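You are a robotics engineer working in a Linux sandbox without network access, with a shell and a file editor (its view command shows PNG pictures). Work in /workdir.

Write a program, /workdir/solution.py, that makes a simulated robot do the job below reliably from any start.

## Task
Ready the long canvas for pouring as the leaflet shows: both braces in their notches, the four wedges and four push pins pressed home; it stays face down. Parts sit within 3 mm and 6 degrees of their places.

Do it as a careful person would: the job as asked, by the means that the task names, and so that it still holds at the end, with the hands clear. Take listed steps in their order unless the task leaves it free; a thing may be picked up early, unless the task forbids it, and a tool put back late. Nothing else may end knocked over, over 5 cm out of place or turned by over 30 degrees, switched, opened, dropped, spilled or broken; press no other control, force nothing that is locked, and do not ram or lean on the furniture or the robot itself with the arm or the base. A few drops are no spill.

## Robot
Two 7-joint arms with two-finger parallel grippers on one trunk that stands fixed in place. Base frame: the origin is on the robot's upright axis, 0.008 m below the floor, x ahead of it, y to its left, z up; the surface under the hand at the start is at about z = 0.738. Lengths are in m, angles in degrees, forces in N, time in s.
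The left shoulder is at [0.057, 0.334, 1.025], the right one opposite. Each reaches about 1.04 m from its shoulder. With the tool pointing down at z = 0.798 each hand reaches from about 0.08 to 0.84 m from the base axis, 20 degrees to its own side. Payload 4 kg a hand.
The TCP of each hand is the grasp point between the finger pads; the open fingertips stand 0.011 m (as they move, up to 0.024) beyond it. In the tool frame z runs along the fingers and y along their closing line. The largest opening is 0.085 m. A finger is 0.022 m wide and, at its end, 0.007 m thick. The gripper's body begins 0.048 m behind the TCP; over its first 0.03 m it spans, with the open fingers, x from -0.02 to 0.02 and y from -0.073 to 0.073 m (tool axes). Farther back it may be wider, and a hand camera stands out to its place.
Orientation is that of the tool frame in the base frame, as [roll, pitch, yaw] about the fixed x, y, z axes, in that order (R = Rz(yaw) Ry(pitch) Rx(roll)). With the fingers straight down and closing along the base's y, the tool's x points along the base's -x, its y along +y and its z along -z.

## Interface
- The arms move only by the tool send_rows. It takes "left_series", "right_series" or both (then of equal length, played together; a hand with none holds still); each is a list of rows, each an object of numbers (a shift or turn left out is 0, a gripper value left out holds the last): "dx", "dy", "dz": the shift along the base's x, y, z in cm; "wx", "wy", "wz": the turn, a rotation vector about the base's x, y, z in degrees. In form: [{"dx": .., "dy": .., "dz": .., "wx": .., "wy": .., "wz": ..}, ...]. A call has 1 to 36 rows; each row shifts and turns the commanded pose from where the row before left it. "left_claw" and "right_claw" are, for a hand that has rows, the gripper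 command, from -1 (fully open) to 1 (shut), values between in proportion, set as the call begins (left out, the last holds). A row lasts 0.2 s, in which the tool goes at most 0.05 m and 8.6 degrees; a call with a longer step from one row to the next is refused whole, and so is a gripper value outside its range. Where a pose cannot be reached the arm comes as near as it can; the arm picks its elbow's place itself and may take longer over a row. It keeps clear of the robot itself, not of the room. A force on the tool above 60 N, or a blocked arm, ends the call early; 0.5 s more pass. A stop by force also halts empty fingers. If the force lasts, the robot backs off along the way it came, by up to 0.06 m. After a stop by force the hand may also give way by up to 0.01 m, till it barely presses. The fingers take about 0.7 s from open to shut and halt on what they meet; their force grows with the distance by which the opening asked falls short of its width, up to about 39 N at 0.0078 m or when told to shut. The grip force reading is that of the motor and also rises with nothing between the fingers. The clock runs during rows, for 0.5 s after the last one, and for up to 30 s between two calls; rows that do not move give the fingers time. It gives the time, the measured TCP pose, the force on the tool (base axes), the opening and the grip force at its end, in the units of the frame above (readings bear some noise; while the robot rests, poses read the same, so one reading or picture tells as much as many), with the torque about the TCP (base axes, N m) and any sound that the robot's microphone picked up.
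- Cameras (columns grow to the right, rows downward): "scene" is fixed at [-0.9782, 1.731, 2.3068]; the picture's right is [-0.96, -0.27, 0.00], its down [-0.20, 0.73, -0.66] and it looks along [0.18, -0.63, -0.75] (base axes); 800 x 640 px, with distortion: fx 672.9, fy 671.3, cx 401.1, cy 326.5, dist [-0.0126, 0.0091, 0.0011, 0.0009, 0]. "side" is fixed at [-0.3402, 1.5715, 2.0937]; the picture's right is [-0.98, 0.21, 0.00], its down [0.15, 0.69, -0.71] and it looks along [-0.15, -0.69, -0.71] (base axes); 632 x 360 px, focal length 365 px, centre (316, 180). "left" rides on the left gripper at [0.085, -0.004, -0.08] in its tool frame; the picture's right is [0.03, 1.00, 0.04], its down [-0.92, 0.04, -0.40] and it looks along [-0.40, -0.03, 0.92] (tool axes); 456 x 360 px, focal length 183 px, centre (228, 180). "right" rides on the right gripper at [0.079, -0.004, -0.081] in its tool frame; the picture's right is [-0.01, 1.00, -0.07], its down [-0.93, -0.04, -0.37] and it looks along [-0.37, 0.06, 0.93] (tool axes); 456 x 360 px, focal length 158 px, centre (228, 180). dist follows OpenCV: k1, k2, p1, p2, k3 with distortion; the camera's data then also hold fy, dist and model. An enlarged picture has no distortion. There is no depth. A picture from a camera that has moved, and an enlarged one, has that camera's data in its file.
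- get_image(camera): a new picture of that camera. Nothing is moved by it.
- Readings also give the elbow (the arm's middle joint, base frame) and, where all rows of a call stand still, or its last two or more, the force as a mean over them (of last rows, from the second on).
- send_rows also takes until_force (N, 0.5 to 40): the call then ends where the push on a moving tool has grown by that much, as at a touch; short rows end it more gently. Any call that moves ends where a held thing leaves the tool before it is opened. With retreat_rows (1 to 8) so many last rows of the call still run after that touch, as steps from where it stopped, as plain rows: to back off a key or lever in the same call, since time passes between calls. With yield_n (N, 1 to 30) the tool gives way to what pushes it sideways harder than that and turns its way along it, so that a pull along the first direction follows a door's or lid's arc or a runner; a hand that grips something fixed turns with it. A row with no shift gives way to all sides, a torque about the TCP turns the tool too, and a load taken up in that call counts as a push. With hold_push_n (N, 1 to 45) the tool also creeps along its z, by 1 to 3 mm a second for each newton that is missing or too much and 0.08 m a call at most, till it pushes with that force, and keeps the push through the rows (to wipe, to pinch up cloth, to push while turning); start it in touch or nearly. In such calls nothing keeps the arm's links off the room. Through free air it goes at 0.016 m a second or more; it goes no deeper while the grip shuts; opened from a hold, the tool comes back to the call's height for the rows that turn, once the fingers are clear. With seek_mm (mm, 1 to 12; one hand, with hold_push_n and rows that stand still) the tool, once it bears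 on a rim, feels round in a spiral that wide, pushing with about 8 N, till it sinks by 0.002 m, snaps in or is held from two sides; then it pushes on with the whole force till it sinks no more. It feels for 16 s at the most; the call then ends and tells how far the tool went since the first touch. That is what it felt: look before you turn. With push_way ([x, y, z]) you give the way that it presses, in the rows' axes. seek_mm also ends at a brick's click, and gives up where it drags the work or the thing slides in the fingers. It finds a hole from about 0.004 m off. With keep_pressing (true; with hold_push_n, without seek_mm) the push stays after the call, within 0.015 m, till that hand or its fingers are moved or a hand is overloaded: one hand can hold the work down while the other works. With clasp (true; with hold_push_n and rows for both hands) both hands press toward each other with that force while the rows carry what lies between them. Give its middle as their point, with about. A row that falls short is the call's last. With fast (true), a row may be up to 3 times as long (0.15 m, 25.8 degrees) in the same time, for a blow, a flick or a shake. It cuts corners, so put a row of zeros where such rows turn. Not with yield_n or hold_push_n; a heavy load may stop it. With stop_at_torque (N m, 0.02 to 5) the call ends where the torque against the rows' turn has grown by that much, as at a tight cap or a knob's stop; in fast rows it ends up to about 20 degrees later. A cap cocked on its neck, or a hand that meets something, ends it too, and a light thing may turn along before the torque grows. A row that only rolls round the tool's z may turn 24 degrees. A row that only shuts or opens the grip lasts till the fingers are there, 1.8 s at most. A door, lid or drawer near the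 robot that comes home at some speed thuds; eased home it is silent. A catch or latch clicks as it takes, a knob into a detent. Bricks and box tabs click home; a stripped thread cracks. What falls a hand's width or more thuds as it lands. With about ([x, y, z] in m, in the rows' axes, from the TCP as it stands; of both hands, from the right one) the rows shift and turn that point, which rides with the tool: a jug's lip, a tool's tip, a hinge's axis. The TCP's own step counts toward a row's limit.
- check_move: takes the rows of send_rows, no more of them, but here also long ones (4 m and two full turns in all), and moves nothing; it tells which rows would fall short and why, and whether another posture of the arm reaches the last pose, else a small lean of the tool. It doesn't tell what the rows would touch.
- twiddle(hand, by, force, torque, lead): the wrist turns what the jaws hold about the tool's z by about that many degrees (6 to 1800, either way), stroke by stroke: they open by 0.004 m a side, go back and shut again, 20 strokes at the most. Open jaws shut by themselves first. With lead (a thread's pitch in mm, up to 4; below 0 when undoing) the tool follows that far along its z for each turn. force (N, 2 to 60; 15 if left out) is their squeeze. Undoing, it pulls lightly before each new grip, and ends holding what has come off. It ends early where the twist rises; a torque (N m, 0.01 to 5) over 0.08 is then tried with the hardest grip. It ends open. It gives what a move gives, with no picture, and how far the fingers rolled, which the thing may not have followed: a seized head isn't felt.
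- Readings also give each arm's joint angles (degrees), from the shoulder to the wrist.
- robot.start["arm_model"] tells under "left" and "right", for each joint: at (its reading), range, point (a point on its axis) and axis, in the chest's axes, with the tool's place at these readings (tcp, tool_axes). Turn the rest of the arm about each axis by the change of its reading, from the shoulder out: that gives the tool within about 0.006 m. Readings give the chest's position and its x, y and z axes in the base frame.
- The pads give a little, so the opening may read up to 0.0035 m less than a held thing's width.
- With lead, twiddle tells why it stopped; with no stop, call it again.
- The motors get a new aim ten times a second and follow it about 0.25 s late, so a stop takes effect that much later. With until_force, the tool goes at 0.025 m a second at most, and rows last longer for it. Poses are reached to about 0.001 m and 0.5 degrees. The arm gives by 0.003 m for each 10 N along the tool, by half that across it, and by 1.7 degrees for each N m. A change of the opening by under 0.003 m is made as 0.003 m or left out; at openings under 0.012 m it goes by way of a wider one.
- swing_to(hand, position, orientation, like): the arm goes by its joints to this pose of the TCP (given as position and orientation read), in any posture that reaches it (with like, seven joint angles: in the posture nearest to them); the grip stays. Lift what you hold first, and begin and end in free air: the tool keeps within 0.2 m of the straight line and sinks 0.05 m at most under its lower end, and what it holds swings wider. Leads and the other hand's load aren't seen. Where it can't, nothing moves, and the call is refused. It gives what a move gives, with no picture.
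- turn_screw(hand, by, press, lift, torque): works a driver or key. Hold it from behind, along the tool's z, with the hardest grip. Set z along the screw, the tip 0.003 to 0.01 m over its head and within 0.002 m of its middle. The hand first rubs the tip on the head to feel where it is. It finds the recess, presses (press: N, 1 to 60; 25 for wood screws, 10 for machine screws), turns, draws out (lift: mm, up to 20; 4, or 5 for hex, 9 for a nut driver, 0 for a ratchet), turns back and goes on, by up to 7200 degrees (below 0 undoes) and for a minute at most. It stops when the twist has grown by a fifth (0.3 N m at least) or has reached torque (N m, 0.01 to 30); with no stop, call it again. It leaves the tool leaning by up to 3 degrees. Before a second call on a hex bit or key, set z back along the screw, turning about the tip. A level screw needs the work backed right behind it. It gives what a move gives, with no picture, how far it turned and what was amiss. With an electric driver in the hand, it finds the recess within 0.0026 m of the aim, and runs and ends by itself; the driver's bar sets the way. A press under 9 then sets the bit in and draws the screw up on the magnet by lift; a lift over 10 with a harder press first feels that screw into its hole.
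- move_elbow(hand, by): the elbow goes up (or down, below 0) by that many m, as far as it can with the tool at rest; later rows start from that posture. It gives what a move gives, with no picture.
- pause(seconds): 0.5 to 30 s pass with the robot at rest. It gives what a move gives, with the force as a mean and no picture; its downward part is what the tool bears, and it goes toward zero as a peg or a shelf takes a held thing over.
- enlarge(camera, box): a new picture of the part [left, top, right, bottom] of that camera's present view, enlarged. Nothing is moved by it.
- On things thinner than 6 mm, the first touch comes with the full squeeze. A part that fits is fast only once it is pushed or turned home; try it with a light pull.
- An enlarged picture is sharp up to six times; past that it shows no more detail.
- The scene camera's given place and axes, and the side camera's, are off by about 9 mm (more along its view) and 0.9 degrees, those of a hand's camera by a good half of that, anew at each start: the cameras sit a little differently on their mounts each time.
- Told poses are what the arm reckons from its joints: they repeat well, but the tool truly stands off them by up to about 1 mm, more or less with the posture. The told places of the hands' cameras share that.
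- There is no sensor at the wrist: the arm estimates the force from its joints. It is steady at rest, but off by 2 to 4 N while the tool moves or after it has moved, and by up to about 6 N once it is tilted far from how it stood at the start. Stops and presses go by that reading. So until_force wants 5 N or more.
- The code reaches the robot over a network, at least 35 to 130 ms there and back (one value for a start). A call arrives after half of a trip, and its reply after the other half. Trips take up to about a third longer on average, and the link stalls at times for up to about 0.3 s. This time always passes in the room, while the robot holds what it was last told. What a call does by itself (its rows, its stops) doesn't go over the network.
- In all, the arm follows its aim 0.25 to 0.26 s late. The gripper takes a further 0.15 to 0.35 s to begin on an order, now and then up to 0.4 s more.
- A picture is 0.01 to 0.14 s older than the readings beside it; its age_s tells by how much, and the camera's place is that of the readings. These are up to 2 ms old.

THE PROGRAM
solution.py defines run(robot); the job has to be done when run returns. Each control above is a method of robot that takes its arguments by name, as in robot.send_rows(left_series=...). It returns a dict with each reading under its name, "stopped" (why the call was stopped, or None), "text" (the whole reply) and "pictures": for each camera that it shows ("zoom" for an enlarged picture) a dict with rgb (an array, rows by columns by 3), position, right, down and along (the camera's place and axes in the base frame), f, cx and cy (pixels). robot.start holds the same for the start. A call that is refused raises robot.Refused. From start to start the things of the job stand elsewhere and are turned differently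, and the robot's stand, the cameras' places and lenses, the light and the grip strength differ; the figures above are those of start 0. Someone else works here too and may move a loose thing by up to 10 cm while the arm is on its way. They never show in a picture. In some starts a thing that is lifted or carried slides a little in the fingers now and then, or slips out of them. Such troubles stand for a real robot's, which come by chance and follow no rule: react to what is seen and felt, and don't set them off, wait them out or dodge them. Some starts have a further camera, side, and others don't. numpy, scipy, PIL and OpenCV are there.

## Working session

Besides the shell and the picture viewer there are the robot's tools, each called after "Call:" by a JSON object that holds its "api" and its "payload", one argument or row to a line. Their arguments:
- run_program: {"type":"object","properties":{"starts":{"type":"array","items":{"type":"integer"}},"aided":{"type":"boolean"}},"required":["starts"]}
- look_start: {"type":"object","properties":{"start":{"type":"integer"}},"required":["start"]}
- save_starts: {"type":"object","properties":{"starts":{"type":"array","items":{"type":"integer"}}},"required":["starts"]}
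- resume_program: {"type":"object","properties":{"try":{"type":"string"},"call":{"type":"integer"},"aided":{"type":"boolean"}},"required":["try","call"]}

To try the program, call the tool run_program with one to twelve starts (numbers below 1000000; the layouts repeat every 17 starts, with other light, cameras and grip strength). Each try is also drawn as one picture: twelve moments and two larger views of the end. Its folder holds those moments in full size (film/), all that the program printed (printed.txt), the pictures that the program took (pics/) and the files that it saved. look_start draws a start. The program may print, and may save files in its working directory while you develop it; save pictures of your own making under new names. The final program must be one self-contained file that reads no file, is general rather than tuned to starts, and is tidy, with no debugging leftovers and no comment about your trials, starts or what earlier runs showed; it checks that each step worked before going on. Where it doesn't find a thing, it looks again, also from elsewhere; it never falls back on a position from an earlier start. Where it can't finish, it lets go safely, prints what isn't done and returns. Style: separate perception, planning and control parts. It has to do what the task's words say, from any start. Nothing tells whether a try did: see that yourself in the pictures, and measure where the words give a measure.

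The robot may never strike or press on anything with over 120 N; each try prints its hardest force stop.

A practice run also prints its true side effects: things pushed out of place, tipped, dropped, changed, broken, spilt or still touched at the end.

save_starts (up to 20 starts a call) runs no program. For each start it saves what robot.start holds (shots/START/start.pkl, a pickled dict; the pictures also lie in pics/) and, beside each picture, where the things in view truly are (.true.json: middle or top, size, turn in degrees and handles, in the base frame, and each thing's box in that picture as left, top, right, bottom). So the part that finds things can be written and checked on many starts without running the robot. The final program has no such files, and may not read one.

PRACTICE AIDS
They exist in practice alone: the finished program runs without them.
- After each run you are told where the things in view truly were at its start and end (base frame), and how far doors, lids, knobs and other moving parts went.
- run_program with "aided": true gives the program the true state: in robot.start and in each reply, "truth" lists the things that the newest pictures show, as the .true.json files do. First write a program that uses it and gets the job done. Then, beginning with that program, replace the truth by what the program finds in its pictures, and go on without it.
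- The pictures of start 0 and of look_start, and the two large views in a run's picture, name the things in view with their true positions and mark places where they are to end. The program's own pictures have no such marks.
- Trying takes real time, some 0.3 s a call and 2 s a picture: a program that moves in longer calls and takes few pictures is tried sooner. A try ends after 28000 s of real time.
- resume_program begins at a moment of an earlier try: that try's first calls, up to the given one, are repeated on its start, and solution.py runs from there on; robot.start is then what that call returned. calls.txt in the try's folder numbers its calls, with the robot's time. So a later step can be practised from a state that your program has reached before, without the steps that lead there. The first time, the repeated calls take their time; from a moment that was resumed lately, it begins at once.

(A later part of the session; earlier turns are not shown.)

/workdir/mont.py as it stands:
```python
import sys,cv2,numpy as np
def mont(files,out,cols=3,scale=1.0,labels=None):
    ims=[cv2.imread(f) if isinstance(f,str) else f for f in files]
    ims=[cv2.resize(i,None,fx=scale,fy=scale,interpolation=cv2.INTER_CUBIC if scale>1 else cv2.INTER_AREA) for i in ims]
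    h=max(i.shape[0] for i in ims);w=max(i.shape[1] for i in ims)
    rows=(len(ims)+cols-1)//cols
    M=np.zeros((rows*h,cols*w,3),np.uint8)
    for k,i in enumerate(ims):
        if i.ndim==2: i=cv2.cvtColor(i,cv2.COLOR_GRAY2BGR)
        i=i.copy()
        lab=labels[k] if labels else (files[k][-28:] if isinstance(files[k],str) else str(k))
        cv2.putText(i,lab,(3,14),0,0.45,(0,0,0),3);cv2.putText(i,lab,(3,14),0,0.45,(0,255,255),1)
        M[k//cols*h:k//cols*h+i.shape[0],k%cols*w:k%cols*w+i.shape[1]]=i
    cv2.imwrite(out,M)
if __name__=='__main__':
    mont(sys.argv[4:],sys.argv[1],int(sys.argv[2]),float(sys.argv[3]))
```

View /workdir/v/a.png

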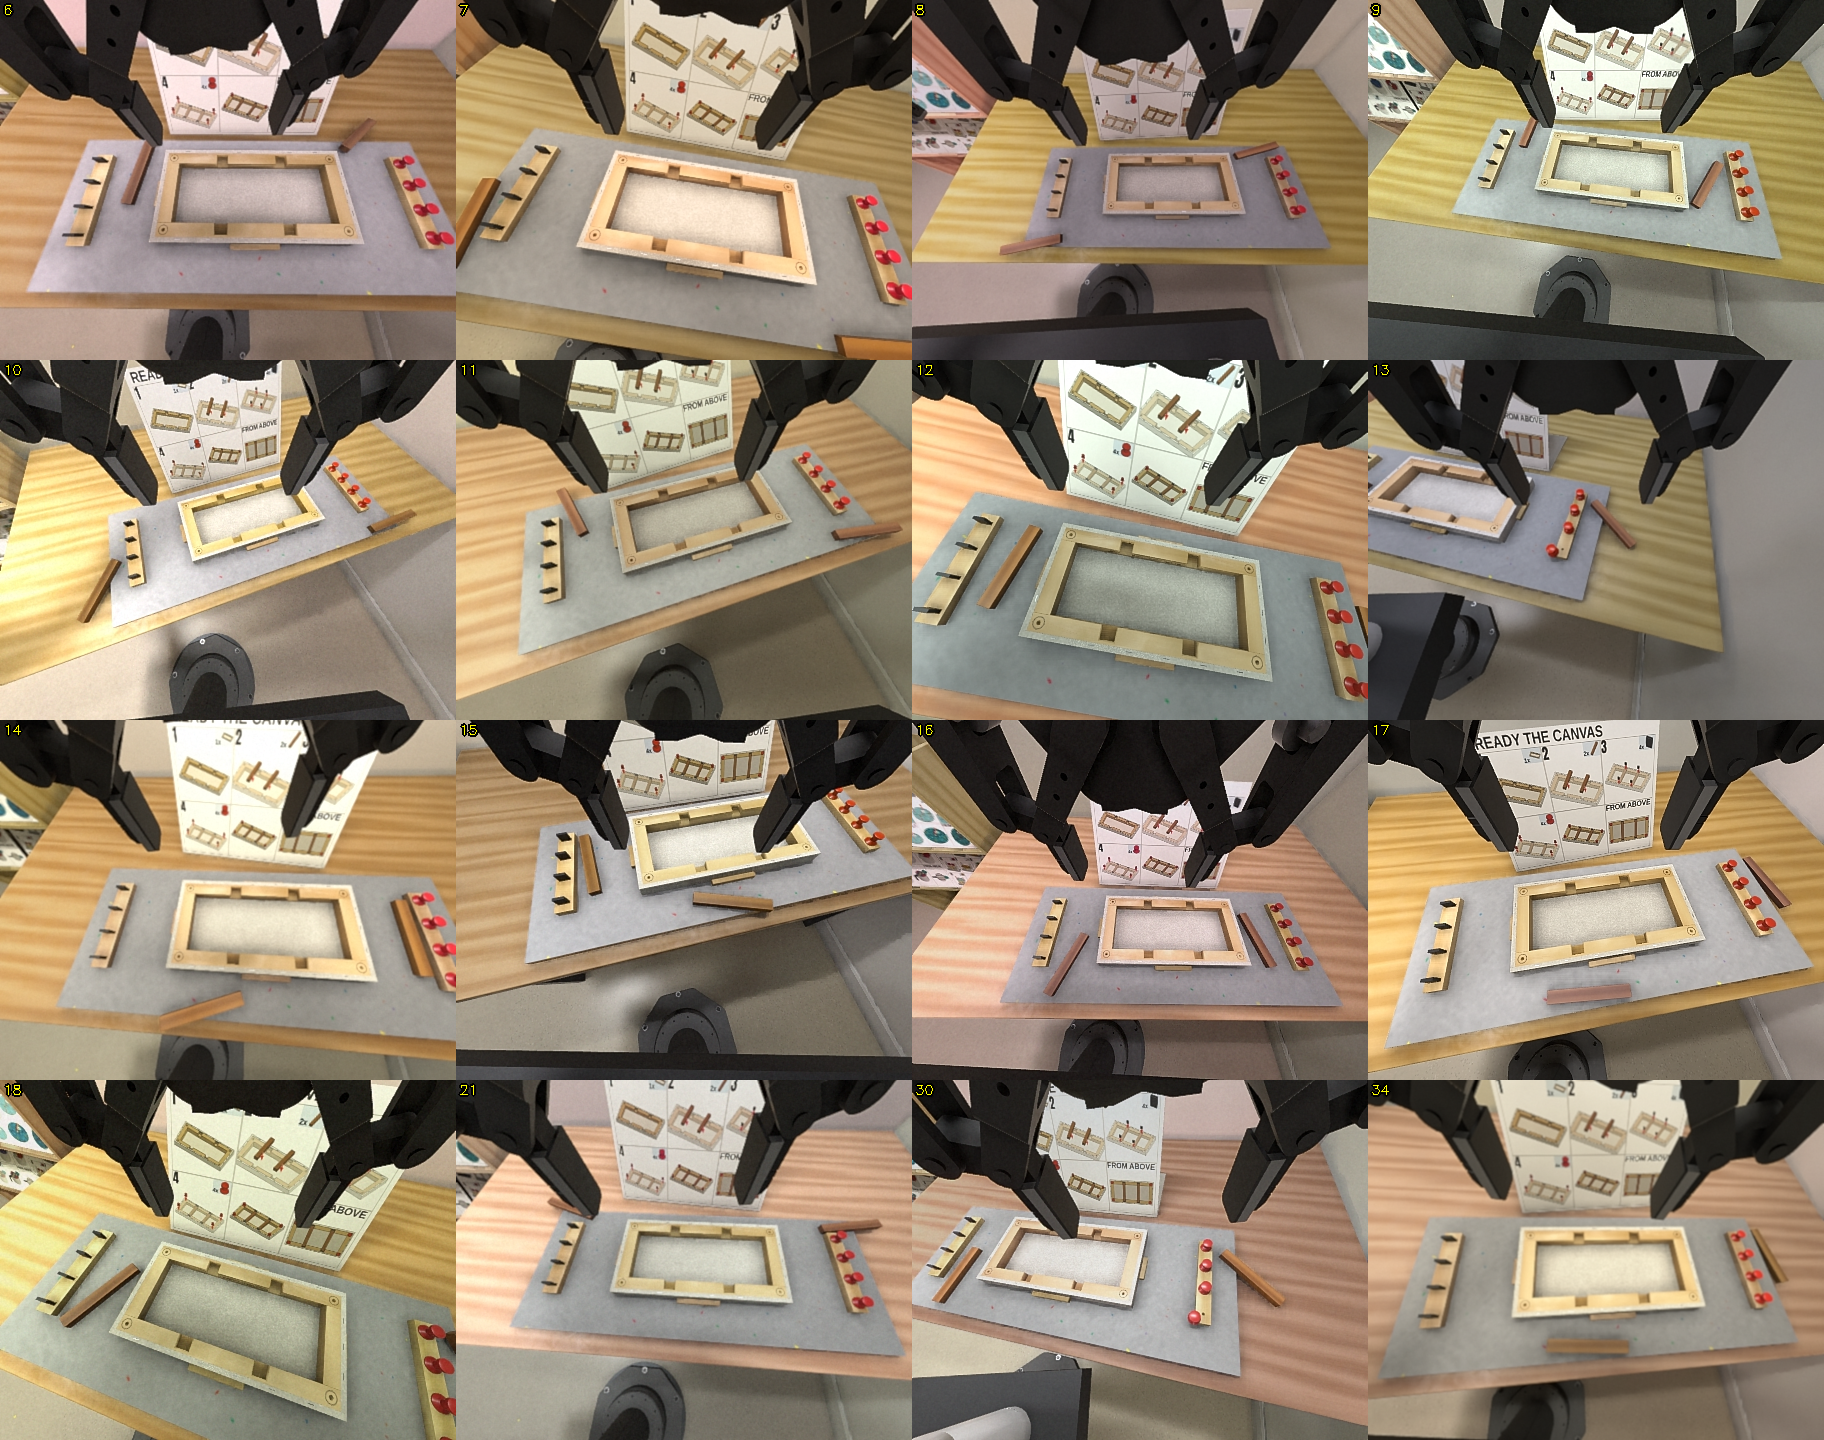

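```bash
cd /workdir; cat > lib0.py <<'E'
import numpy as np, pickle, time, cv2
from scipy.spatial.transform import Rotation as Rot
np.set_printoptions(precision=4,suppress=True,linewidth=160)
def Rm(o): return Rot.from_euler('xyz',o,degrees=True).as_matrix()
def Rz(a): return Rot.from_euler('z',a,degrees=True).as_matrix()
def Ry(a): return Rot.from_euler('y',a,degrees=True).as_matrix()
def Rx(a): return Rot.from_euler('x',a,degrees=True).as_matrix()
DOWN=np.diag([1.,-1,-1])
def wrap(a): return (a+180)%360-180
SH={'left':np.array([.06,.33,1.025]),'right':np.array([.06,-.33,1.025])}
def split(R):
    ax=np.cross([0,0,-1],R[:,2]); n=np.linalg.norm(ax)
    t=ax/n*np.arctan2(n,-R[2,2]) if n>1e-9 else np.zeros(3)
    x=Rot.from_rotvec(-t).apply(R[:,0])
    return t,np.degrees(np.arctan2(x[1],x[0]))
def az(h,p): d=p-SH[h]; return np.degrees(np.arctan2(d[1],d[0]))
class B:
    def __init__(s,robot): s.r=robot; s.last=robot.start; s.n=0; s.log=[]; s.pic={}
    def pose(s,h): return np.array(s.last[h+'_position']),Rm(s.last[h+'_orientation'])
    def rows(s,h,p,R=None,step=0.045,astep=7.5):
        p0,R0=s.pose(h); p=np.array(p)
        if R is None: R=R0
        t0,y0=split(R0); t1,y1=split(R)
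        q7=s.last[h+'_joint angles'][6]*(1 if h=='right' else -1)
        ref=az(h,p0)+q7; y0=ref+wrap(y0-ref)
        ref=az(h,p); y1=ref+wrap(y1-ref)
        d=p-p0
        n=int(max(1,np.ceil(np.linalg.norm(d)/step),np.ceil(np.hypot(y1-y0,np.degrees(np.linalg.norm(t1-t0)))/astep)))
        out=[];Rp=R0
        for k in range(1,n+1):
            Rk=Rot.from_rotvec(t0+(t1-t0)*k/n).as_matrix()@Rz(y0+(y1-y0)*k/n)@DOWN
            w=Rot.from_matrix(Rk@Rp.T).as_rotvec(degrees=True); Rp=Rk
            out.append(dict(zip(('dx','dy','dz','wx','wy','wz'),map(float,np.r_[d*100/n,w]))))
        return out
    def send(s,h,rows,claw=None,**k):
        a={h+'_series':rows}
        if claw is not None: a[h+'_claw']=claw
        s.last=s.r.send_rows(**a,**k)
        L=s.last
        extra=[l for l in L['text'].split('\n') if not l.startswith(('left_','right_','chest','time_s','left joints','right joints'))]
        print('  %.1f'%L['time_s'],h,L[h+'_position'],L[h+'_orientation'],'F',L[h+'_contact_force'],'w',L[h+'_gripper_width'],L[h+'_finger_force'],'q',np.round(L[h+'_joint angles']).astype(int),k or '',extra or '')
        return s.last
    def go(s,h,p,R=None,claw=None,step=0.045,**k):
        rows=s.rows(h,p,R,step)
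        print('go',h,np.array(p))
        while rows:
            s.send(h,rows[:36],claw,**k); rows=rows[36:]
            if s.last['stopped']: break
        return s.last
    def claw(s,h,c,n=1): return s.send(h,[{}]*n,c)
    def snap(s,cam,tag,P=None,k=1):
        if P is None: pic=s.r.get_image(camera=cam)['pictures'][cam]
        else:
            pic=dict(s.r.start['pictures'][cam])
            if cam in SH:
                p0,R0=np.array(s.r.start[cam+'_position']),Rm(s.r.start[cam+'_orientation']); p,R=s.pose(cam); M=R@R0.T
                pic['position']=p+M@(pic['position']-p0)
                for a in('right','down','along'): pic[a]=M@pic[a]
            pic=zoomat(s.r,cam,pic,P,k)
        s.log.append(dict(tag=tag,cam=cam,pic=pic,P=P,state={a:b for a,b in s.last.items() if a not in('pictures','text')}))
        return pic
    def dump(s): pickle.dump(s.log,open('log.pkl','wb'))
def proj(pic,P):
    d=np.atleast_2d(P)-pic['position']
    z=d@pic['along']
    return np.c_[pic['cx']+pic['f']*(d@pic['right'])/z,pic['cy']+pic.get('fy',pic['f'])*(d@pic['down'])/z]
def zoomat(robot,cam,pic,P,k):
    u,v=proj(pic,P)[0]; H,W=pic['rgb'].shape[:2]
    w,h=W/k,H/k
    l=int(np.clip(u-w/2,0,W-w));t=int(np.clip(v-h/2,0,H-h))
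    return robot.enlarge(camera=cam,box=[l,t,int(l+w),int(t+h)])['pictures']['zoom']
E
cat lib0.py > solution.py; cat >> solution.py <<'E'
def run(robot):
  b=B(robot)
  try:
    th=robot.start['truth']
    c=[t for t in th if 'blank' in t['name']][0]
    C=np.array(c['centre']); yaw=c['yaw']+90; R=Rz(yaw)
    r=robot.check_move(right_series=[dict(dx=50,dz=-30)]); print(r)
    r=robot.check_move(right_series=[dict(dx=5,dz=-20),dict(wz=170)]); print(r['text'])
    r=robot.check_move(right_series=[dict(dx=5,dz=-20),dict(wz=-170)]); print(r['text'])
    rings=[C+R@[sx*.075,sy*.175,.015] for sx in(-1,1) for sy in(-1,1)]
    for psi,cam,tilt in ((90,[0,0,.30],20),(0,[0,0,.25],20),(-90,[0,0,.30],20),(0,[0.05,0,.20],0)):
        Rt=Rz(yaw+psi)@Ry(-tilt)@DOWN
        b.go('right',C+R@cam-Rt@[.08,0,-.08],Rt)
        b.claw('right',-1,2)
        b.snap('right','full')
        for i,P in enumerate(rings): b.snap('right','ring%d'%i,P,6)
    for psi,cam in ((0,[0.08,0.06,.14]),(0,[0.08,0.15,.14]),(0,[-0.0,0.06,.14]),(0,[-0.08,0.06,.14]),(90,[-0.08,0.14,.14])):
        Rt=Rz(yaw+psi)@DOWN
        b.go('right',C+R@cam-Rt@[.08,0,-.08],Rt)
        b.claw('right',-1,2)
        b.snap('right','full')
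        sx=1 if cam[0]>0 else -1
        b.snap('right','notch',C+R@[sx*.078,.06,.015],5)
        b.snap('right','ring%d'%(2+sx),rings[2+sx],6)
    # gripper seen from the other hand
    G=np.array([.48,0.0,.95])
    b.go('right',G,Rz(0)@DOWN)
    Rt=Rz(90)@Ry(35)@DOWN
    b.go('left',[.48,.2,.95],Rt)
    b.claw('left',-1,2)
    b.snap('left','grip')
    b.snap('left','grip',G,3)
    b.go('right',G,Rz(-90)@DOWN)
    for cl in (-1,-0.5,0,0.3,0.6,0.8,1):
        b.claw('right',cl,1)
        b.claw('right',cl,2)
        b.snap('left','grip',G+[0,0,.015],4)
    b.snap('left','grip')
    b.snap('right','closed')
    b.snap('right','closed',G+[0,0,-.015],5)
  finally: b.dump()
E
```

```text
(no output)
```

Call:
{"api": "run_program", "payload": {
  "starts": [0],
  "aided": true
}}

```text
start 0: the program ran to its end; ended at 71 s after 87 calls; force stops 0; side effects: none; picture: runs/006_start0/film.png
truly, at the start (base frame, m): canvas brace middle [0.346, -0.165, 0.761], turned -177.0 degrees; canvas brace middle [0.608, -0.64, 0.745], turned -74.0 degrees; canvas wedge middle [0.376, 0.137, 0.773], turned 98.0 degrees; giant push pin middle [0.474, -0.557, 0.775], turned -82.0 degrees; canvas wedge middle [0.429, 0.144, 0.773], turned 98.0 degrees; giant push pin middle [0.527, -0.549, 0.775], turned -82.0 degrees; canvas wedge middle [0.483, 0.152, 0.773], turned -84.0 degrees; giant push pin middle [0.581, -0.541, 0.775], turned -82.0 degrees; canvas wedge middle [0.537, 0.16, 0.773], turned 100.0 degrees; giant push pin middle [0.635, -0.534, 0.775], turned 151.0 degrees; long blank canvas middle [0.513, -0.197, 0.768], turned -82.0 degrees; canvas work board middle [0.493, -0.2, 0.753], turned -82.0 degrees; canvas leaflet middle [0.784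, -0.14, 0.865], turned -78.0 degrees
truly, at the end (base frame, m): canvas brace middle [0.346, -0.165, 0.761], turned -177.0 degrees; canvas brace middle [0.608, -0.64, 0.745], turned -74.0 degrees; canvas wedge middle [0.376, 0.137, 0.773], turned 98.0 degrees; giant push pin middle [0.474, -0.557, 0.775], turned -82.0 degrees; canvas wedge middle [0.429, 0.144, 0.773], turned 98.0 degrees; giant push pin middle [0.527, -0.549, 0.775], turned -82.0 degrees; canvas wedge middle [0.483, 0.152, 0.773], turned -84.0 degrees; giant push pin middle [0.581, -0.541, 0.775], turned -82.0 degrees; canvas wedge middle [0.537, 0.16, 0.773], turned 100.0 degrees; giant push pin middle [0.635, -0.534, 0.775], turned 151.0 degrees; long blank canvas middle [0.513, -0.197, 0.768], turned -82.0 degrees; canvas work board middle [0.493, -0.2, 0.753], turned -82.0 degrees; canvas leaflet middle [0.784, -0.14, 0.865], turned -78.0 degrees
789, 0.0003, 0.9496] [-179.9, -0.1, -0.3] F [1.0, 1.4, 0.8] w 0.0853 0.1 q [ 48  35  18  77 -11  70 -30]  
go left [0.48 0.2  0.95]
  48.2 left [0.4795, 0.1994, 0.9511] [175.0, 33.9, 81.2] F [-0.1, 1.3, 1.2] w 0.0853 0.1 q [-21  27 -21 104 -30  56 -62]  
  49.0 left [0.4795, 0.1982, 0.9484] [-179.8, 35.1, 90.5] F [0.2, 0.1, 0.6] w 0.0853 0.0 q [-21  27 -20 104 -32  56 -68]  
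  50.1 left [0.4795, 0.1983, 0.9485] [-179.8, 35.1, 90.3] F [0.1, 0.2, 0.7] w 0.0853 0.1 q [-21  27 -20 104 -32  56 -68]  
go right [0.48 0.   0.95]
  53.4 right [0.4796, 0.0001, 0.9489] [179.9, 0.2, -89.9] F [1.4, 0.9, -0.7] w 0.0853 0.1 q [  60   38   40   77  -25   73 -109]  
  54.2 right [0.4804, -0.0006, 0.9491] [179.9, 0.2, -89.7] F [1.5, 0.7, -0.4] w 0.0853 0.0 q [  60   38   40   77  -25   73 -109]  
  55.2 right [0.4804, -0.0006, 0.9491] [179.9, 0.2, -89.7] F [1.6, 0.7, -0.4] w 0.0853 0.1 q [  60   38   40   77  -25   73 -109]  
  56.6 right [0.4804, -0.0006, 0.949] [179.9, 0.2, -89.7] F [1.5, 0.9, -0.5] w 0.0639 0.0 q [  60   38   40   77  -25   73 -109]  
  57.6 right [0.4804, -0.0006, 0.9491] [179.9, 0.2, -89.7] F [1.5, 0.8, -0.5] w 0.0639 0.0 q [  60   38   40   77  -25   73 -109]  
  59.2 right [0.4804, -0.0006, 0.9491] [179.9, 0.2, -89.7] F [1.5, 0.7, -0.4] w 0.0422 0.1 q [  60   38   40   77  -25   73 -109]  
  60.3 right [0.4804, -0.0006, 0.949] [179.9, 0.2, -89.7] F [1.6, 0.8, -0.4] w 0.0422 0.1 q [  60   38   40   77  -25   73 -109]  
  61.8 right [0.4804, -0.0006, 0.9491] [179.9, 0.2, -89.7] F [1.6, 0.8, -0.5] w 0.0299 0.0 q [  60   38   40   77  -25   73 -109]  
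  62.9 right [0.4804, -0.0006, 0.9491] [179.9, 0.2, -89.7] F [1.5, 0.8, -0.5] w 0.0299 0.1 q [  60   38   40   77  -25   73 -109]  
  64.3 right [0.4804, -0.0006, 0.9491] [179.9, 0.2, -89.7] F [1.6, 0.8, -0.5] w 0.0173 0.1 q [  60   38   40   77  -25   73 -109]  
  65.3 right [0.4804, -0.0006, 0.9491] [179.9, 0.2, -89.7] F [1.6, 0.7, -0.6] w 0.0173 0.0 q [  60   38   40   77  -25   73 -109]  
  66.7 right [0.4804, -0.0006, 0.9491] [179.9, 0.2, -89.7] F [1.6, 0.7, -0.5] w 0.0085 0.2 q [  60   38   40   77  -25   73 -109]  
  67.7 right [0.4804, -0.0006, 0.9491] [179.9, 0.2, -89.7] F [1.6, 0.8, -0.6] w 0.0085 0.1 q [  60   38   40   77  -25   73 -109]  
  69.1 right [0.4804, -0.0006, 0.9491] [179.9, 0.2, -89.7] F [1.6, 0.8, -0.6] w 0.0 28.1 q [  60   38   40   77  -25   73 -109]  
  70.1 right [0.4804, -0.0006, 0.9491] [179.9, 0.2, -89.7] F [1.6, 0.7, -0.6] w 0.0 28.2 q [  60   38   40   77  -25   73 -109]
```

```bash
cd /workdir; head -32 runs/006_start0/printed.txt | cut -c1-420; ls runs/006_start0; python3 -c "
from mont import *
import pickle
L=pickle.load(open('runs/006_start0/log.pkl','rb'))
f=lambda idx,o,c,s:mont([L[i]['pic']['rgb'][...,::-1] for i in idx],o,c,s,[str(i)+L[i]['tag'] for i in idx])
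f([0,1,5,6,20,21,22,24,27,30,31,33],'v/a.png',4,.9)
f([35,36,37,39,40,41,42,43,44,45,46],'v/b.png',4,.9)
"
```

```text
{'stopped': None, 'text': 'right hand would fall short: row 1 (row 1: joint 4 at its end (1 is at the shoulder); short by 0.259 m and 0.0 degrees; no clear posture reaches the last pose from here)', 'right hand would fall short': 'row 1 (row 1: joint 4 at its end (1 is at the shoulder); short by 0.259 m and 0.0 degrees; no clear posture reaches the last pose from here)', 'truth': [{'name': 'canvas brace', 'centre': [
right hand would fall short: row 2 (row 2: joint 6, 7 at its end (1 is at the shoulder); short by 0.001 m and 89.0 degrees; another posture of the arm reaches the last pose)
every row is in reach
go right [ 0.5197 -0.2443  0.9655]
  3.4 right [0.5198, -0.2442, 0.9656] [-179.9, -20.0, 98.0] F [-0.1, 2.2, -0.5] w 0.0853 0.1 q [ -7  28  -6  89 -18  68 106]  
  4.4 right [0.5196, -0.244, 0.9655] [-180.0, -19.9, 98.1] F [-0.1, 2.4, -0.5] w 0.0853 0.1 q [ -7  28  -6  89 -18  68 107]  
go right [ 0.4657 -0.2037  0.9155]
  8.4 right [0.4667, -0.2047, 0.916] [-179.8, -20.1, 7.6] F [0.3, -1.1, 0.2] w 0.0853 0.0 q [ 37  14  21 122  -4  24  -7]  
  9.4 right [0.4667, -0.2037, 0.916] [-179.8, -20.1, 7.8] F [0.1, -0.5, 0.3] w 0.0853 0.0 q [ 37  14  21 122  -4  24  -7]  
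go right [ 0.5063 -0.1497  0.9655]
  13.3 right [0.5052, -0.1489, 0.9658] [-179.9, -20.1, -82.3] F [2.1, -0.5, 0.9] w 0.0853 0.0 q [ 62  39  52  82 -10  75 -96]  
  14.4 right [0.505, -0.1491, 0.9657] [-179.9, -20.1, -82.1] F [2.1, -0.5, 0.8] w 0.0853 0.0 q [ 62  39  52  82 -10  75 -96]  
go right [ 0.4833 -0.2012  0.888 ]
  18.4 right [0.4835, -0.201, 0.8873] [179.7, 0.1, 8.1] F [1.2, 0.9, 0.1] w 0.0853 0.0 q [ 30  29  19 101 -11  52   2]  
  19.5 right [0.4827, -0.2014, 0.8873] [179.7, 0.1, 8.2] F [1.4, 0.8, 0.1] w 0.0853 0.0 q [ 30  29  19 102 -11  52   2]  
go right [ 0.5046 -0.1376  0.828 ]
  21.2 right [0.5045, -0.1373, 0.8279] [179.6, 0.1, 8.1] F [0.8, 1.1, -0.5] w 0.0853 0.1 q [ 34  38  16  96 -14  47  -4]  
  22.2 right [0.5046, -0.1378, 0.8279] [-179.8, 0.1, 8.1] F [1.0, 1.3, -0.5] w 0.0853 0.0 q [ 33  38  16  97 -14  47  -3]  
go right [ 0.4921 -0.0485  0.828 ]
  23.9 right [0.4921, -0.0481, 0.8275] [179.7, 0.0, 8.0] F [2.2, -0.3, -0.8] w 0.0853 0.0 q [ 44  42  18  90 -15  51 -13]  
  24.9 right [0.492, -0.0483, 0.8277] [179.9, -0.1, 8.1] F [2.0, 0.0, -1.1] w 0.0853 0.0 q [ 44  42  18  90 -15  51 -13]  
go right [ 0.4254 -0.1487  0.828 ]
  27.3 right [0.4255, -0.1483, 0.8277] [179.9, 0.0, 8.1] F [1.4, 0.2, 1.5] w 0.0853 0.1 q [ 38  31  17 112 -14  39  -5]  
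  29.2 right [0.4257, -0.1482, 0.8288] [179.9, -0.1, 8.1] F [1.2, 0.6, 1.4] w 0.0853 0.1 q [ 38  31  17 112 -14  39  -5]  
go right [ 0.3462 -0.1599  0.828 ]
  30.8 right [0.3458, -0.1603, 0.828] [179.9, 0.0, 7.5] F [1.9, 0.0, 0.0] w 0.0853 0.0 q [ 43  25  17 126 -13  31  -9]  
  31.8 right [0.3463, -0.1602, 0.8276] [179.9, 0.1, 7.5] F [2.0, 0.0, 0.1] w 0.0853 0.0 q [ 43  25  17 126 -13  32  -9]  
go right [ 0.4254 -0.1487  0.828 ]
  35.5 right [0.4262, -0.1481, 0.8276] [-179.8, 0.1, 98.5] F [1.2, 0.7, -0.4] w 0.0853 0.1 q [ 20  32  -8 111   7  38  66]  
  36.5 right [0.4262, -0.1485, 0.8275] [-179.8, 0.0, 98.3] F [0.6, 0.9, -0.4] w 0.0853 0.1 q [ 20  32  -8 111   7  38  66]  
go right [0.48 0.   0.95]
  40.4 right [0.4789, 0.0003, 0.9496] [-179.9, -0.1, -0.3] F [1.0, 1.4, 0.8] w 0.0853 0.1 q [ 48  35  18  77 -11  70 -30]  
calls.txt
film
film.png
log.pkl
pics
printed.txt
solution.py
```

View /workdir/v/a.png

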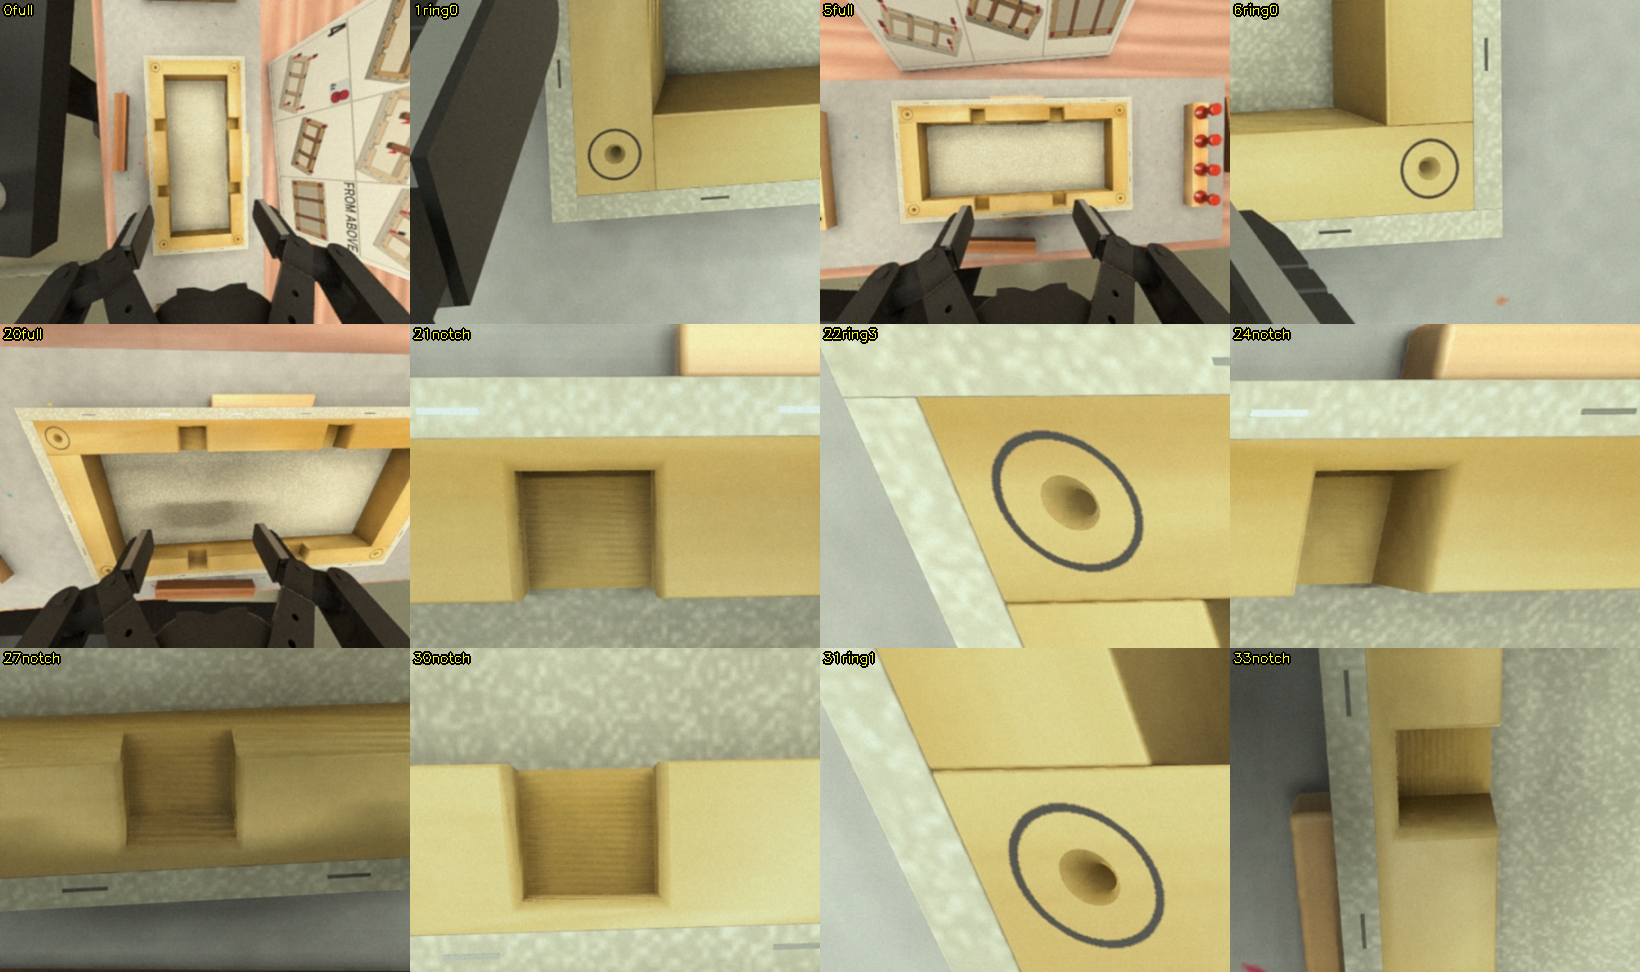

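View /workdir/v/b.png

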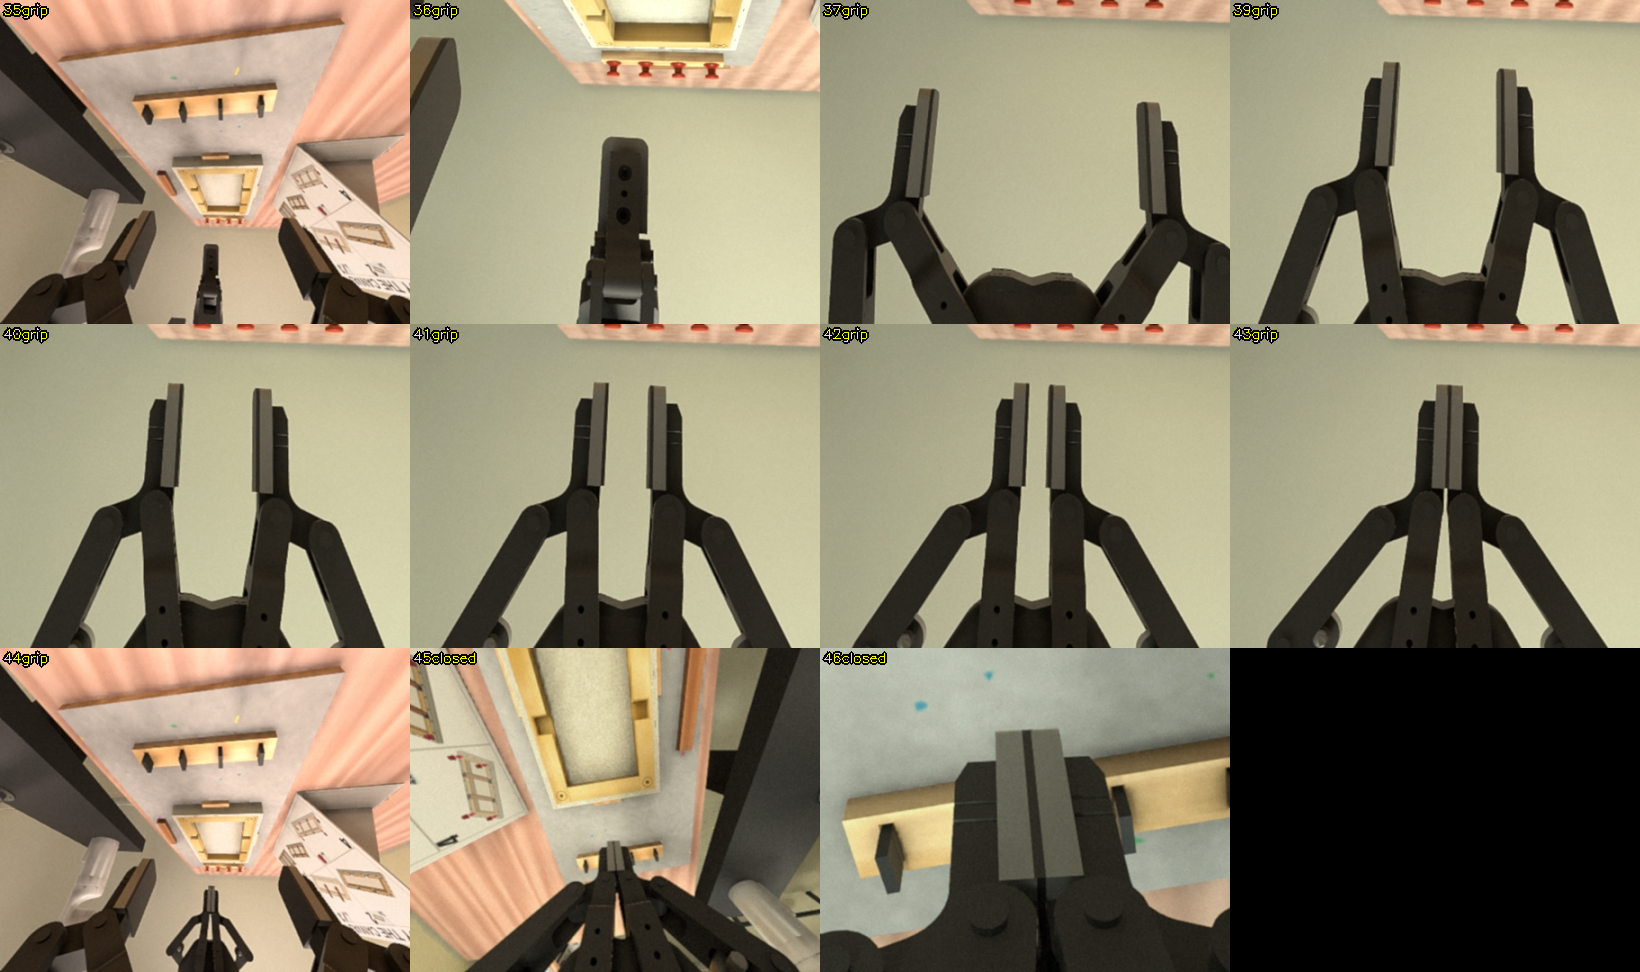

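```bash
cd /workdir; cat > an0.py <<'E'
from lib0 import *
from mont import mont
from scipy.optimize import least_squares
from scipy.ndimage import map_coordinates
def ortho(pic,O,ex,ey,w,h,res):
    "image whose column runs along ex and row along ey, centred at O"
    nx,ny=int(w/res),int(h/res)
    K=np.array([[pic['f'],0,pic['cx']-.5],[0,pic['f'],pic['cy']-.5],[0,0,1]])
    Rc=np.array([pic['right'],pic['down'],pic['along']])
    O0=O-ex*res*(nx-1)/2-ey*res*(ny-1)/2
    H=K@Rc@np.c_[ex*res,ey*res,O0-pic['position']]
    return cv2.warpPerspective(pic['rgb'],H,(nx,ny),flags=cv2.INTER_LINEAR|cv2.WARP_INVERSE_MAP),O0
X,Y,Z=np.eye(3)
def ring(pic,P):
    res=.0002
    im,O0=ortho(pic,P,X,Y,.07,.07,res)
    g=np.log(im[...,0].astype(np.float32)+10)
    bh=cv2.morphologyEx(cv2.GaussianBlur(g,(0,0),1.5),cv2.MORPH_BLACKHAT,cv2.getStructuringElement(cv2.MORPH_ELLIPSE,(15,15)))
    best=None
    for r in np.arange(42,60,2):
        k=np.zeros((131,131),np.float32); cv2.circle(k,(65,65),int(r),1,2); k/=k.sum()
        s=cv2.filter2D(np.minimum(bh,.3),-1,k); _,m,_,l=cv2.minMaxLoc(s)
        if best is None or m>best[0]: best=(m,l,r)
    m,c,r=best; c=np.array(c,float)
    a=np.linspace(0,2*np.pi,90,endpoint=False); d=np.c_[np.cos(a),np.sin(a)]
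    for it in range(3):
        rr=r+np.arange(-8,8.1,.5)
        v=map_coordinates(bh,[c[1]+d[:,1:]*rr,c[0]+d[:,:1]*rr],order=1)
        w=np.maximum(v-.4*v.max(1,keepdims=True),0)+1e-9
        rad=(w*rr).sum(1)/w.sum(1)
        A=np.c_[np.ones(90),d,np.cos(2*a),np.sin(2*a)]
        x=np.linalg.lstsq(A,rad,rcond=None)[0]; e=np.std(A@x-rad); r=x[0]; c+=x[1:3]
    return O0+np.r_[c*res,0],r*res,m,e
def toolpose(e): h=e['cam']; return np.array(e['state'][h+'_position']),Rm(e['state'][h+'_orientation'])
def corrected(pic,x):
    q=dict(pic); Rc=np.array([pic['right'],pic['down'],pic['along']]).T
    q['position']=pic['position']+Rc@x[:3]
    Rc=Rc@Rot.from_rotvec(x[3:6]).as_matrix()
    q['right'],q['down'],q['along']=Rc.T
    if len(x)>6: q['f']=pic['f']*(1+x[6])
    return q
def hit(pic,uv,z):
    d=pic['along']+pic['right']*(uv[0]-pic['cx'])/pic['f']+pic['down']*(uv[1]-pic['cy'])/pic['f']
    return pic['position']+d*(z-pic['position'][2])/d[2]
SG=[(sx,sy) for sx in(-1,1) for sy in(-1,1)]
def calib(L,cam='right',usef=False,v=True):
    obs=[]
    for e in L:
        if e['tag'].startswith('ring') and e['cam']==cam:
            Q,r,m,err=ring(e['pic'],e['P'])
            p,R=toolpose(e)
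            if v: print(e['tag'],Q,round(r,4),round(m,2),round(err,2),R.T@(e['pic']['position']-p),R.T@e['pic']['along'])
            if m>.15 and err<.5: obs.append((e['pic'],int(e['tag'][4]),proj(e['pic'],Q)[0],Q))
    def f(x):
        return np.concatenate([(hit(corrected(p,x[6:]),uv,x[2])-x[:3]-Rz(x[3])@[SG[i][0]*x[4],SG[i][1]*x[5],0])[:2] for p,i,uv,_ in obs])*1000
    r=least_squares(f,np.r_[np.mean([o[3] for o in obs],0),0,.075,.175,np.zeros(6+usef)],x_scale=.01)
    print(np.round(r.x,5).tolist()); print(np.round(r.fun,2).tolist(),r.fun.std())
    return r.x
if __name__=='__main__':
    L=pickle.load(open('runs/006_start0/log.pkl','rb'))
    calib(L,usef=True)
    x=calib(L,v=False)
    C=x[:3];R=Rz(x[3]); ims=[]
    for i in (21,24,27,30,33):
        e=L[i]; sx=np.sign((R.T@(e['P']-C))[0])
        im,_=ortho(corrected(e['pic'],x[6:]),C+R@[sx*.08,.06,0],R@X,-R@Y,.05,.05,.0001)
        im=im[...,::-1].copy()
        for k in range(0,500,50):
            for j in range(0,500,50): cv2.circle(im,(k,j),1,(0,0,255) if (k==250 or j==250) else (255,0,0),-1)
        ims.append(im)
    mont(ims,'v/a.png',3,1)
E
python3 an0.py
```

```text
ring0 [ 0.4608 -0.3776  0.783 ] 0.0083 0.3 0.06 [ 0.0787 -0.0035 -0.08  ] [-0.3694  0.0545  0.9277]
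ring1 [ 0.4118 -0.0338  0.783 ] 0.0085 0.3 0.06 [ 0.0787 -0.0034 -0.08  ] [-0.3694  0.0545  0.9277]
ring2 [ 0.6103 -0.3563  0.783 ] 0.0083 0.3 0.05 [ 0.0787 -0.0035 -0.08  ] [-0.3693  0.0545  0.9277]
ring3 [ 0.5638 -0.013   0.783 ] 0.0085 0.3 0.06 [ 0.0788 -0.0034 -0.08  ] [-0.3693  0.0544  0.9277]
ring0 [ 0.4605 -0.3776  0.783 ] 0.0083 0.3 0.05 [ 0.0785 -0.0036 -0.0802] [-0.3715  0.0555  0.9267]
ring1 [ 0.4127 -0.0374  0.783 ] 0.0084 0.3 0.05 [ 0.0785 -0.0036 -0.0802] [-0.3715  0.0555  0.9267]
ring2 [ 0.6101 -0.358   0.783 ] 0.0084 0.3 0.05 [ 0.0786 -0.0036 -0.0803] [-0.3715  0.0555  0.9267]
ring3 [ 0.5628 -0.0153  0.783 ] 0.0085 0.3 0.06 [ 0.0786 -0.0036 -0.0803] [-0.3716  0.0554  0.9268]
ring0 [ 0.4594 -0.3805  0.783 ] 0.0085 0.3 0.06 [ 0.0788 -0.0036 -0.08  ] [-0.3718  0.0577  0.9266]
ring1 [ 0.4127 -0.037   0.783 ] 0.0083 0.3 0.06 [ 0.0788 -0.0036 -0.08  ] [-0.3718  0.0577  0.9266]
ring2 [ 0.611  -0.3595  0.783 ] 0.0085 0.3 0.05 [ 0.0788 -0.0036 -0.08  ] [-0.3717  0.0578  0.9266]
ring3 [ 0.5625 -0.0162  0.783 ] 0.0083 0.3 0.06 [ 0.0788 -0.0036 -0.08  ] [-0.3717  0.0578  0.9266]
ring0 [ 0.4598 -0.3771  0.783 ] 0.0083 0.3 0.05 [ 0.0789 -0.0035 -0.0802] [-0.3715  0.0546  0.9268]
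ring1 [ 0.4117 -0.0377  0.783 ] 0.0083 0.3 0.05 [ 0.0788 -0.0036 -0.0802] [-0.3716  0.0546  0.9267]
ring2 [ 0.6086 -0.358   0.783 ] 0.0084 0.3 0.06 [ 0.0788 -0.0036 -0.0802] [-0.3716  0.0547  0.9267]
ring3 [ 0.5614 -0.0156  0.783 ] 0.0084 0.3 0.06 [ 0.0788 -0.0036 -0.0802] [-0.3717  0.0547  0.9267]
ring3 [ 0.5615 -0.0162  0.783 ] 0.0083 0.3 0.06 [ 0.0787 -0.0036 -0.0803] [-0.3704  0.054   0.9274]
ring3 [ 0.5606 -0.013   0.783 ] 0.0083 0.3 0.05 [ 0.0787 -0.0036 -0.0799] [-0.3723  0.054   0.9266]
ring1 [ 0.4105 -0.038   0.783 ] 0.0082 0.3 0.05 [ 0.0786 -0.0033 -0.0799] [-0.3719  0.0541  0.9267]
ring1 [ 0.407  -0.0382  0.783 ] 0.0083 0.3 0.05 [ 0.0789 -0.0035 -0.0802] [-0.3717  0.054   0.9267]
ring1 [ 0.4114 -0.0378  0.783 ] 0.0083 0.3 0.05 [ 0.0784 -0.0036 -0.08  ] [-0.3697  0.0552  0.9275]
[0.51155, -0.19679, 0.7834, 8.00454, 0.07775, 0.17699, -0.0011, -0.00308, -0.00747, -0.01201, 0.00355, -0.00176, 0.00327]
[0.09, -0.04, -0.01, 0.17, -0.18, 0.12, 0.06, 0.13, 0.16, -0.17, 0.03, -0.14, -0.24, -0.04, 0.01, -0.34, 0.02, 0.03, 0.09, 0.17, -0.36, 0.07, 0.12, -0.14, 0.3, -0.06, -0.31, 0.41, 0.07, 0.08, 0.13, 0.29, 0.3, 0.05, 0.04, 0.08, -0.06, -0.05, -0.1, -0.18, -0.17, -0.44] 0.18268858816582212
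[0.51155, -0.19683, 0.78367, 8.05266, 0.07783, 0.17721, -0.0013, -0.00285, -0.00728, -0.01141, 0.00427, -0.00255]
[0.05, -0.03, -0.1, 0.24, -0.16, 0.06, 0.09, 0.31, 0.05, -0.2, 0.02, -0.16, -0.21, -0.09, -0.07, -0.32, -0.0, -0.06, 0.07, 0.31, -0.27, 0.08, 0.17, -0.08, 0.31, -0.02, -0.26, 0.46, 0.08, 0.24, 0.05, 0.25, 0.22, -0.1, 0.05, -0.01, 0.06, -0.08, -0.03, -0.18, -0.11, -0.62] 0.19854865005639186
```

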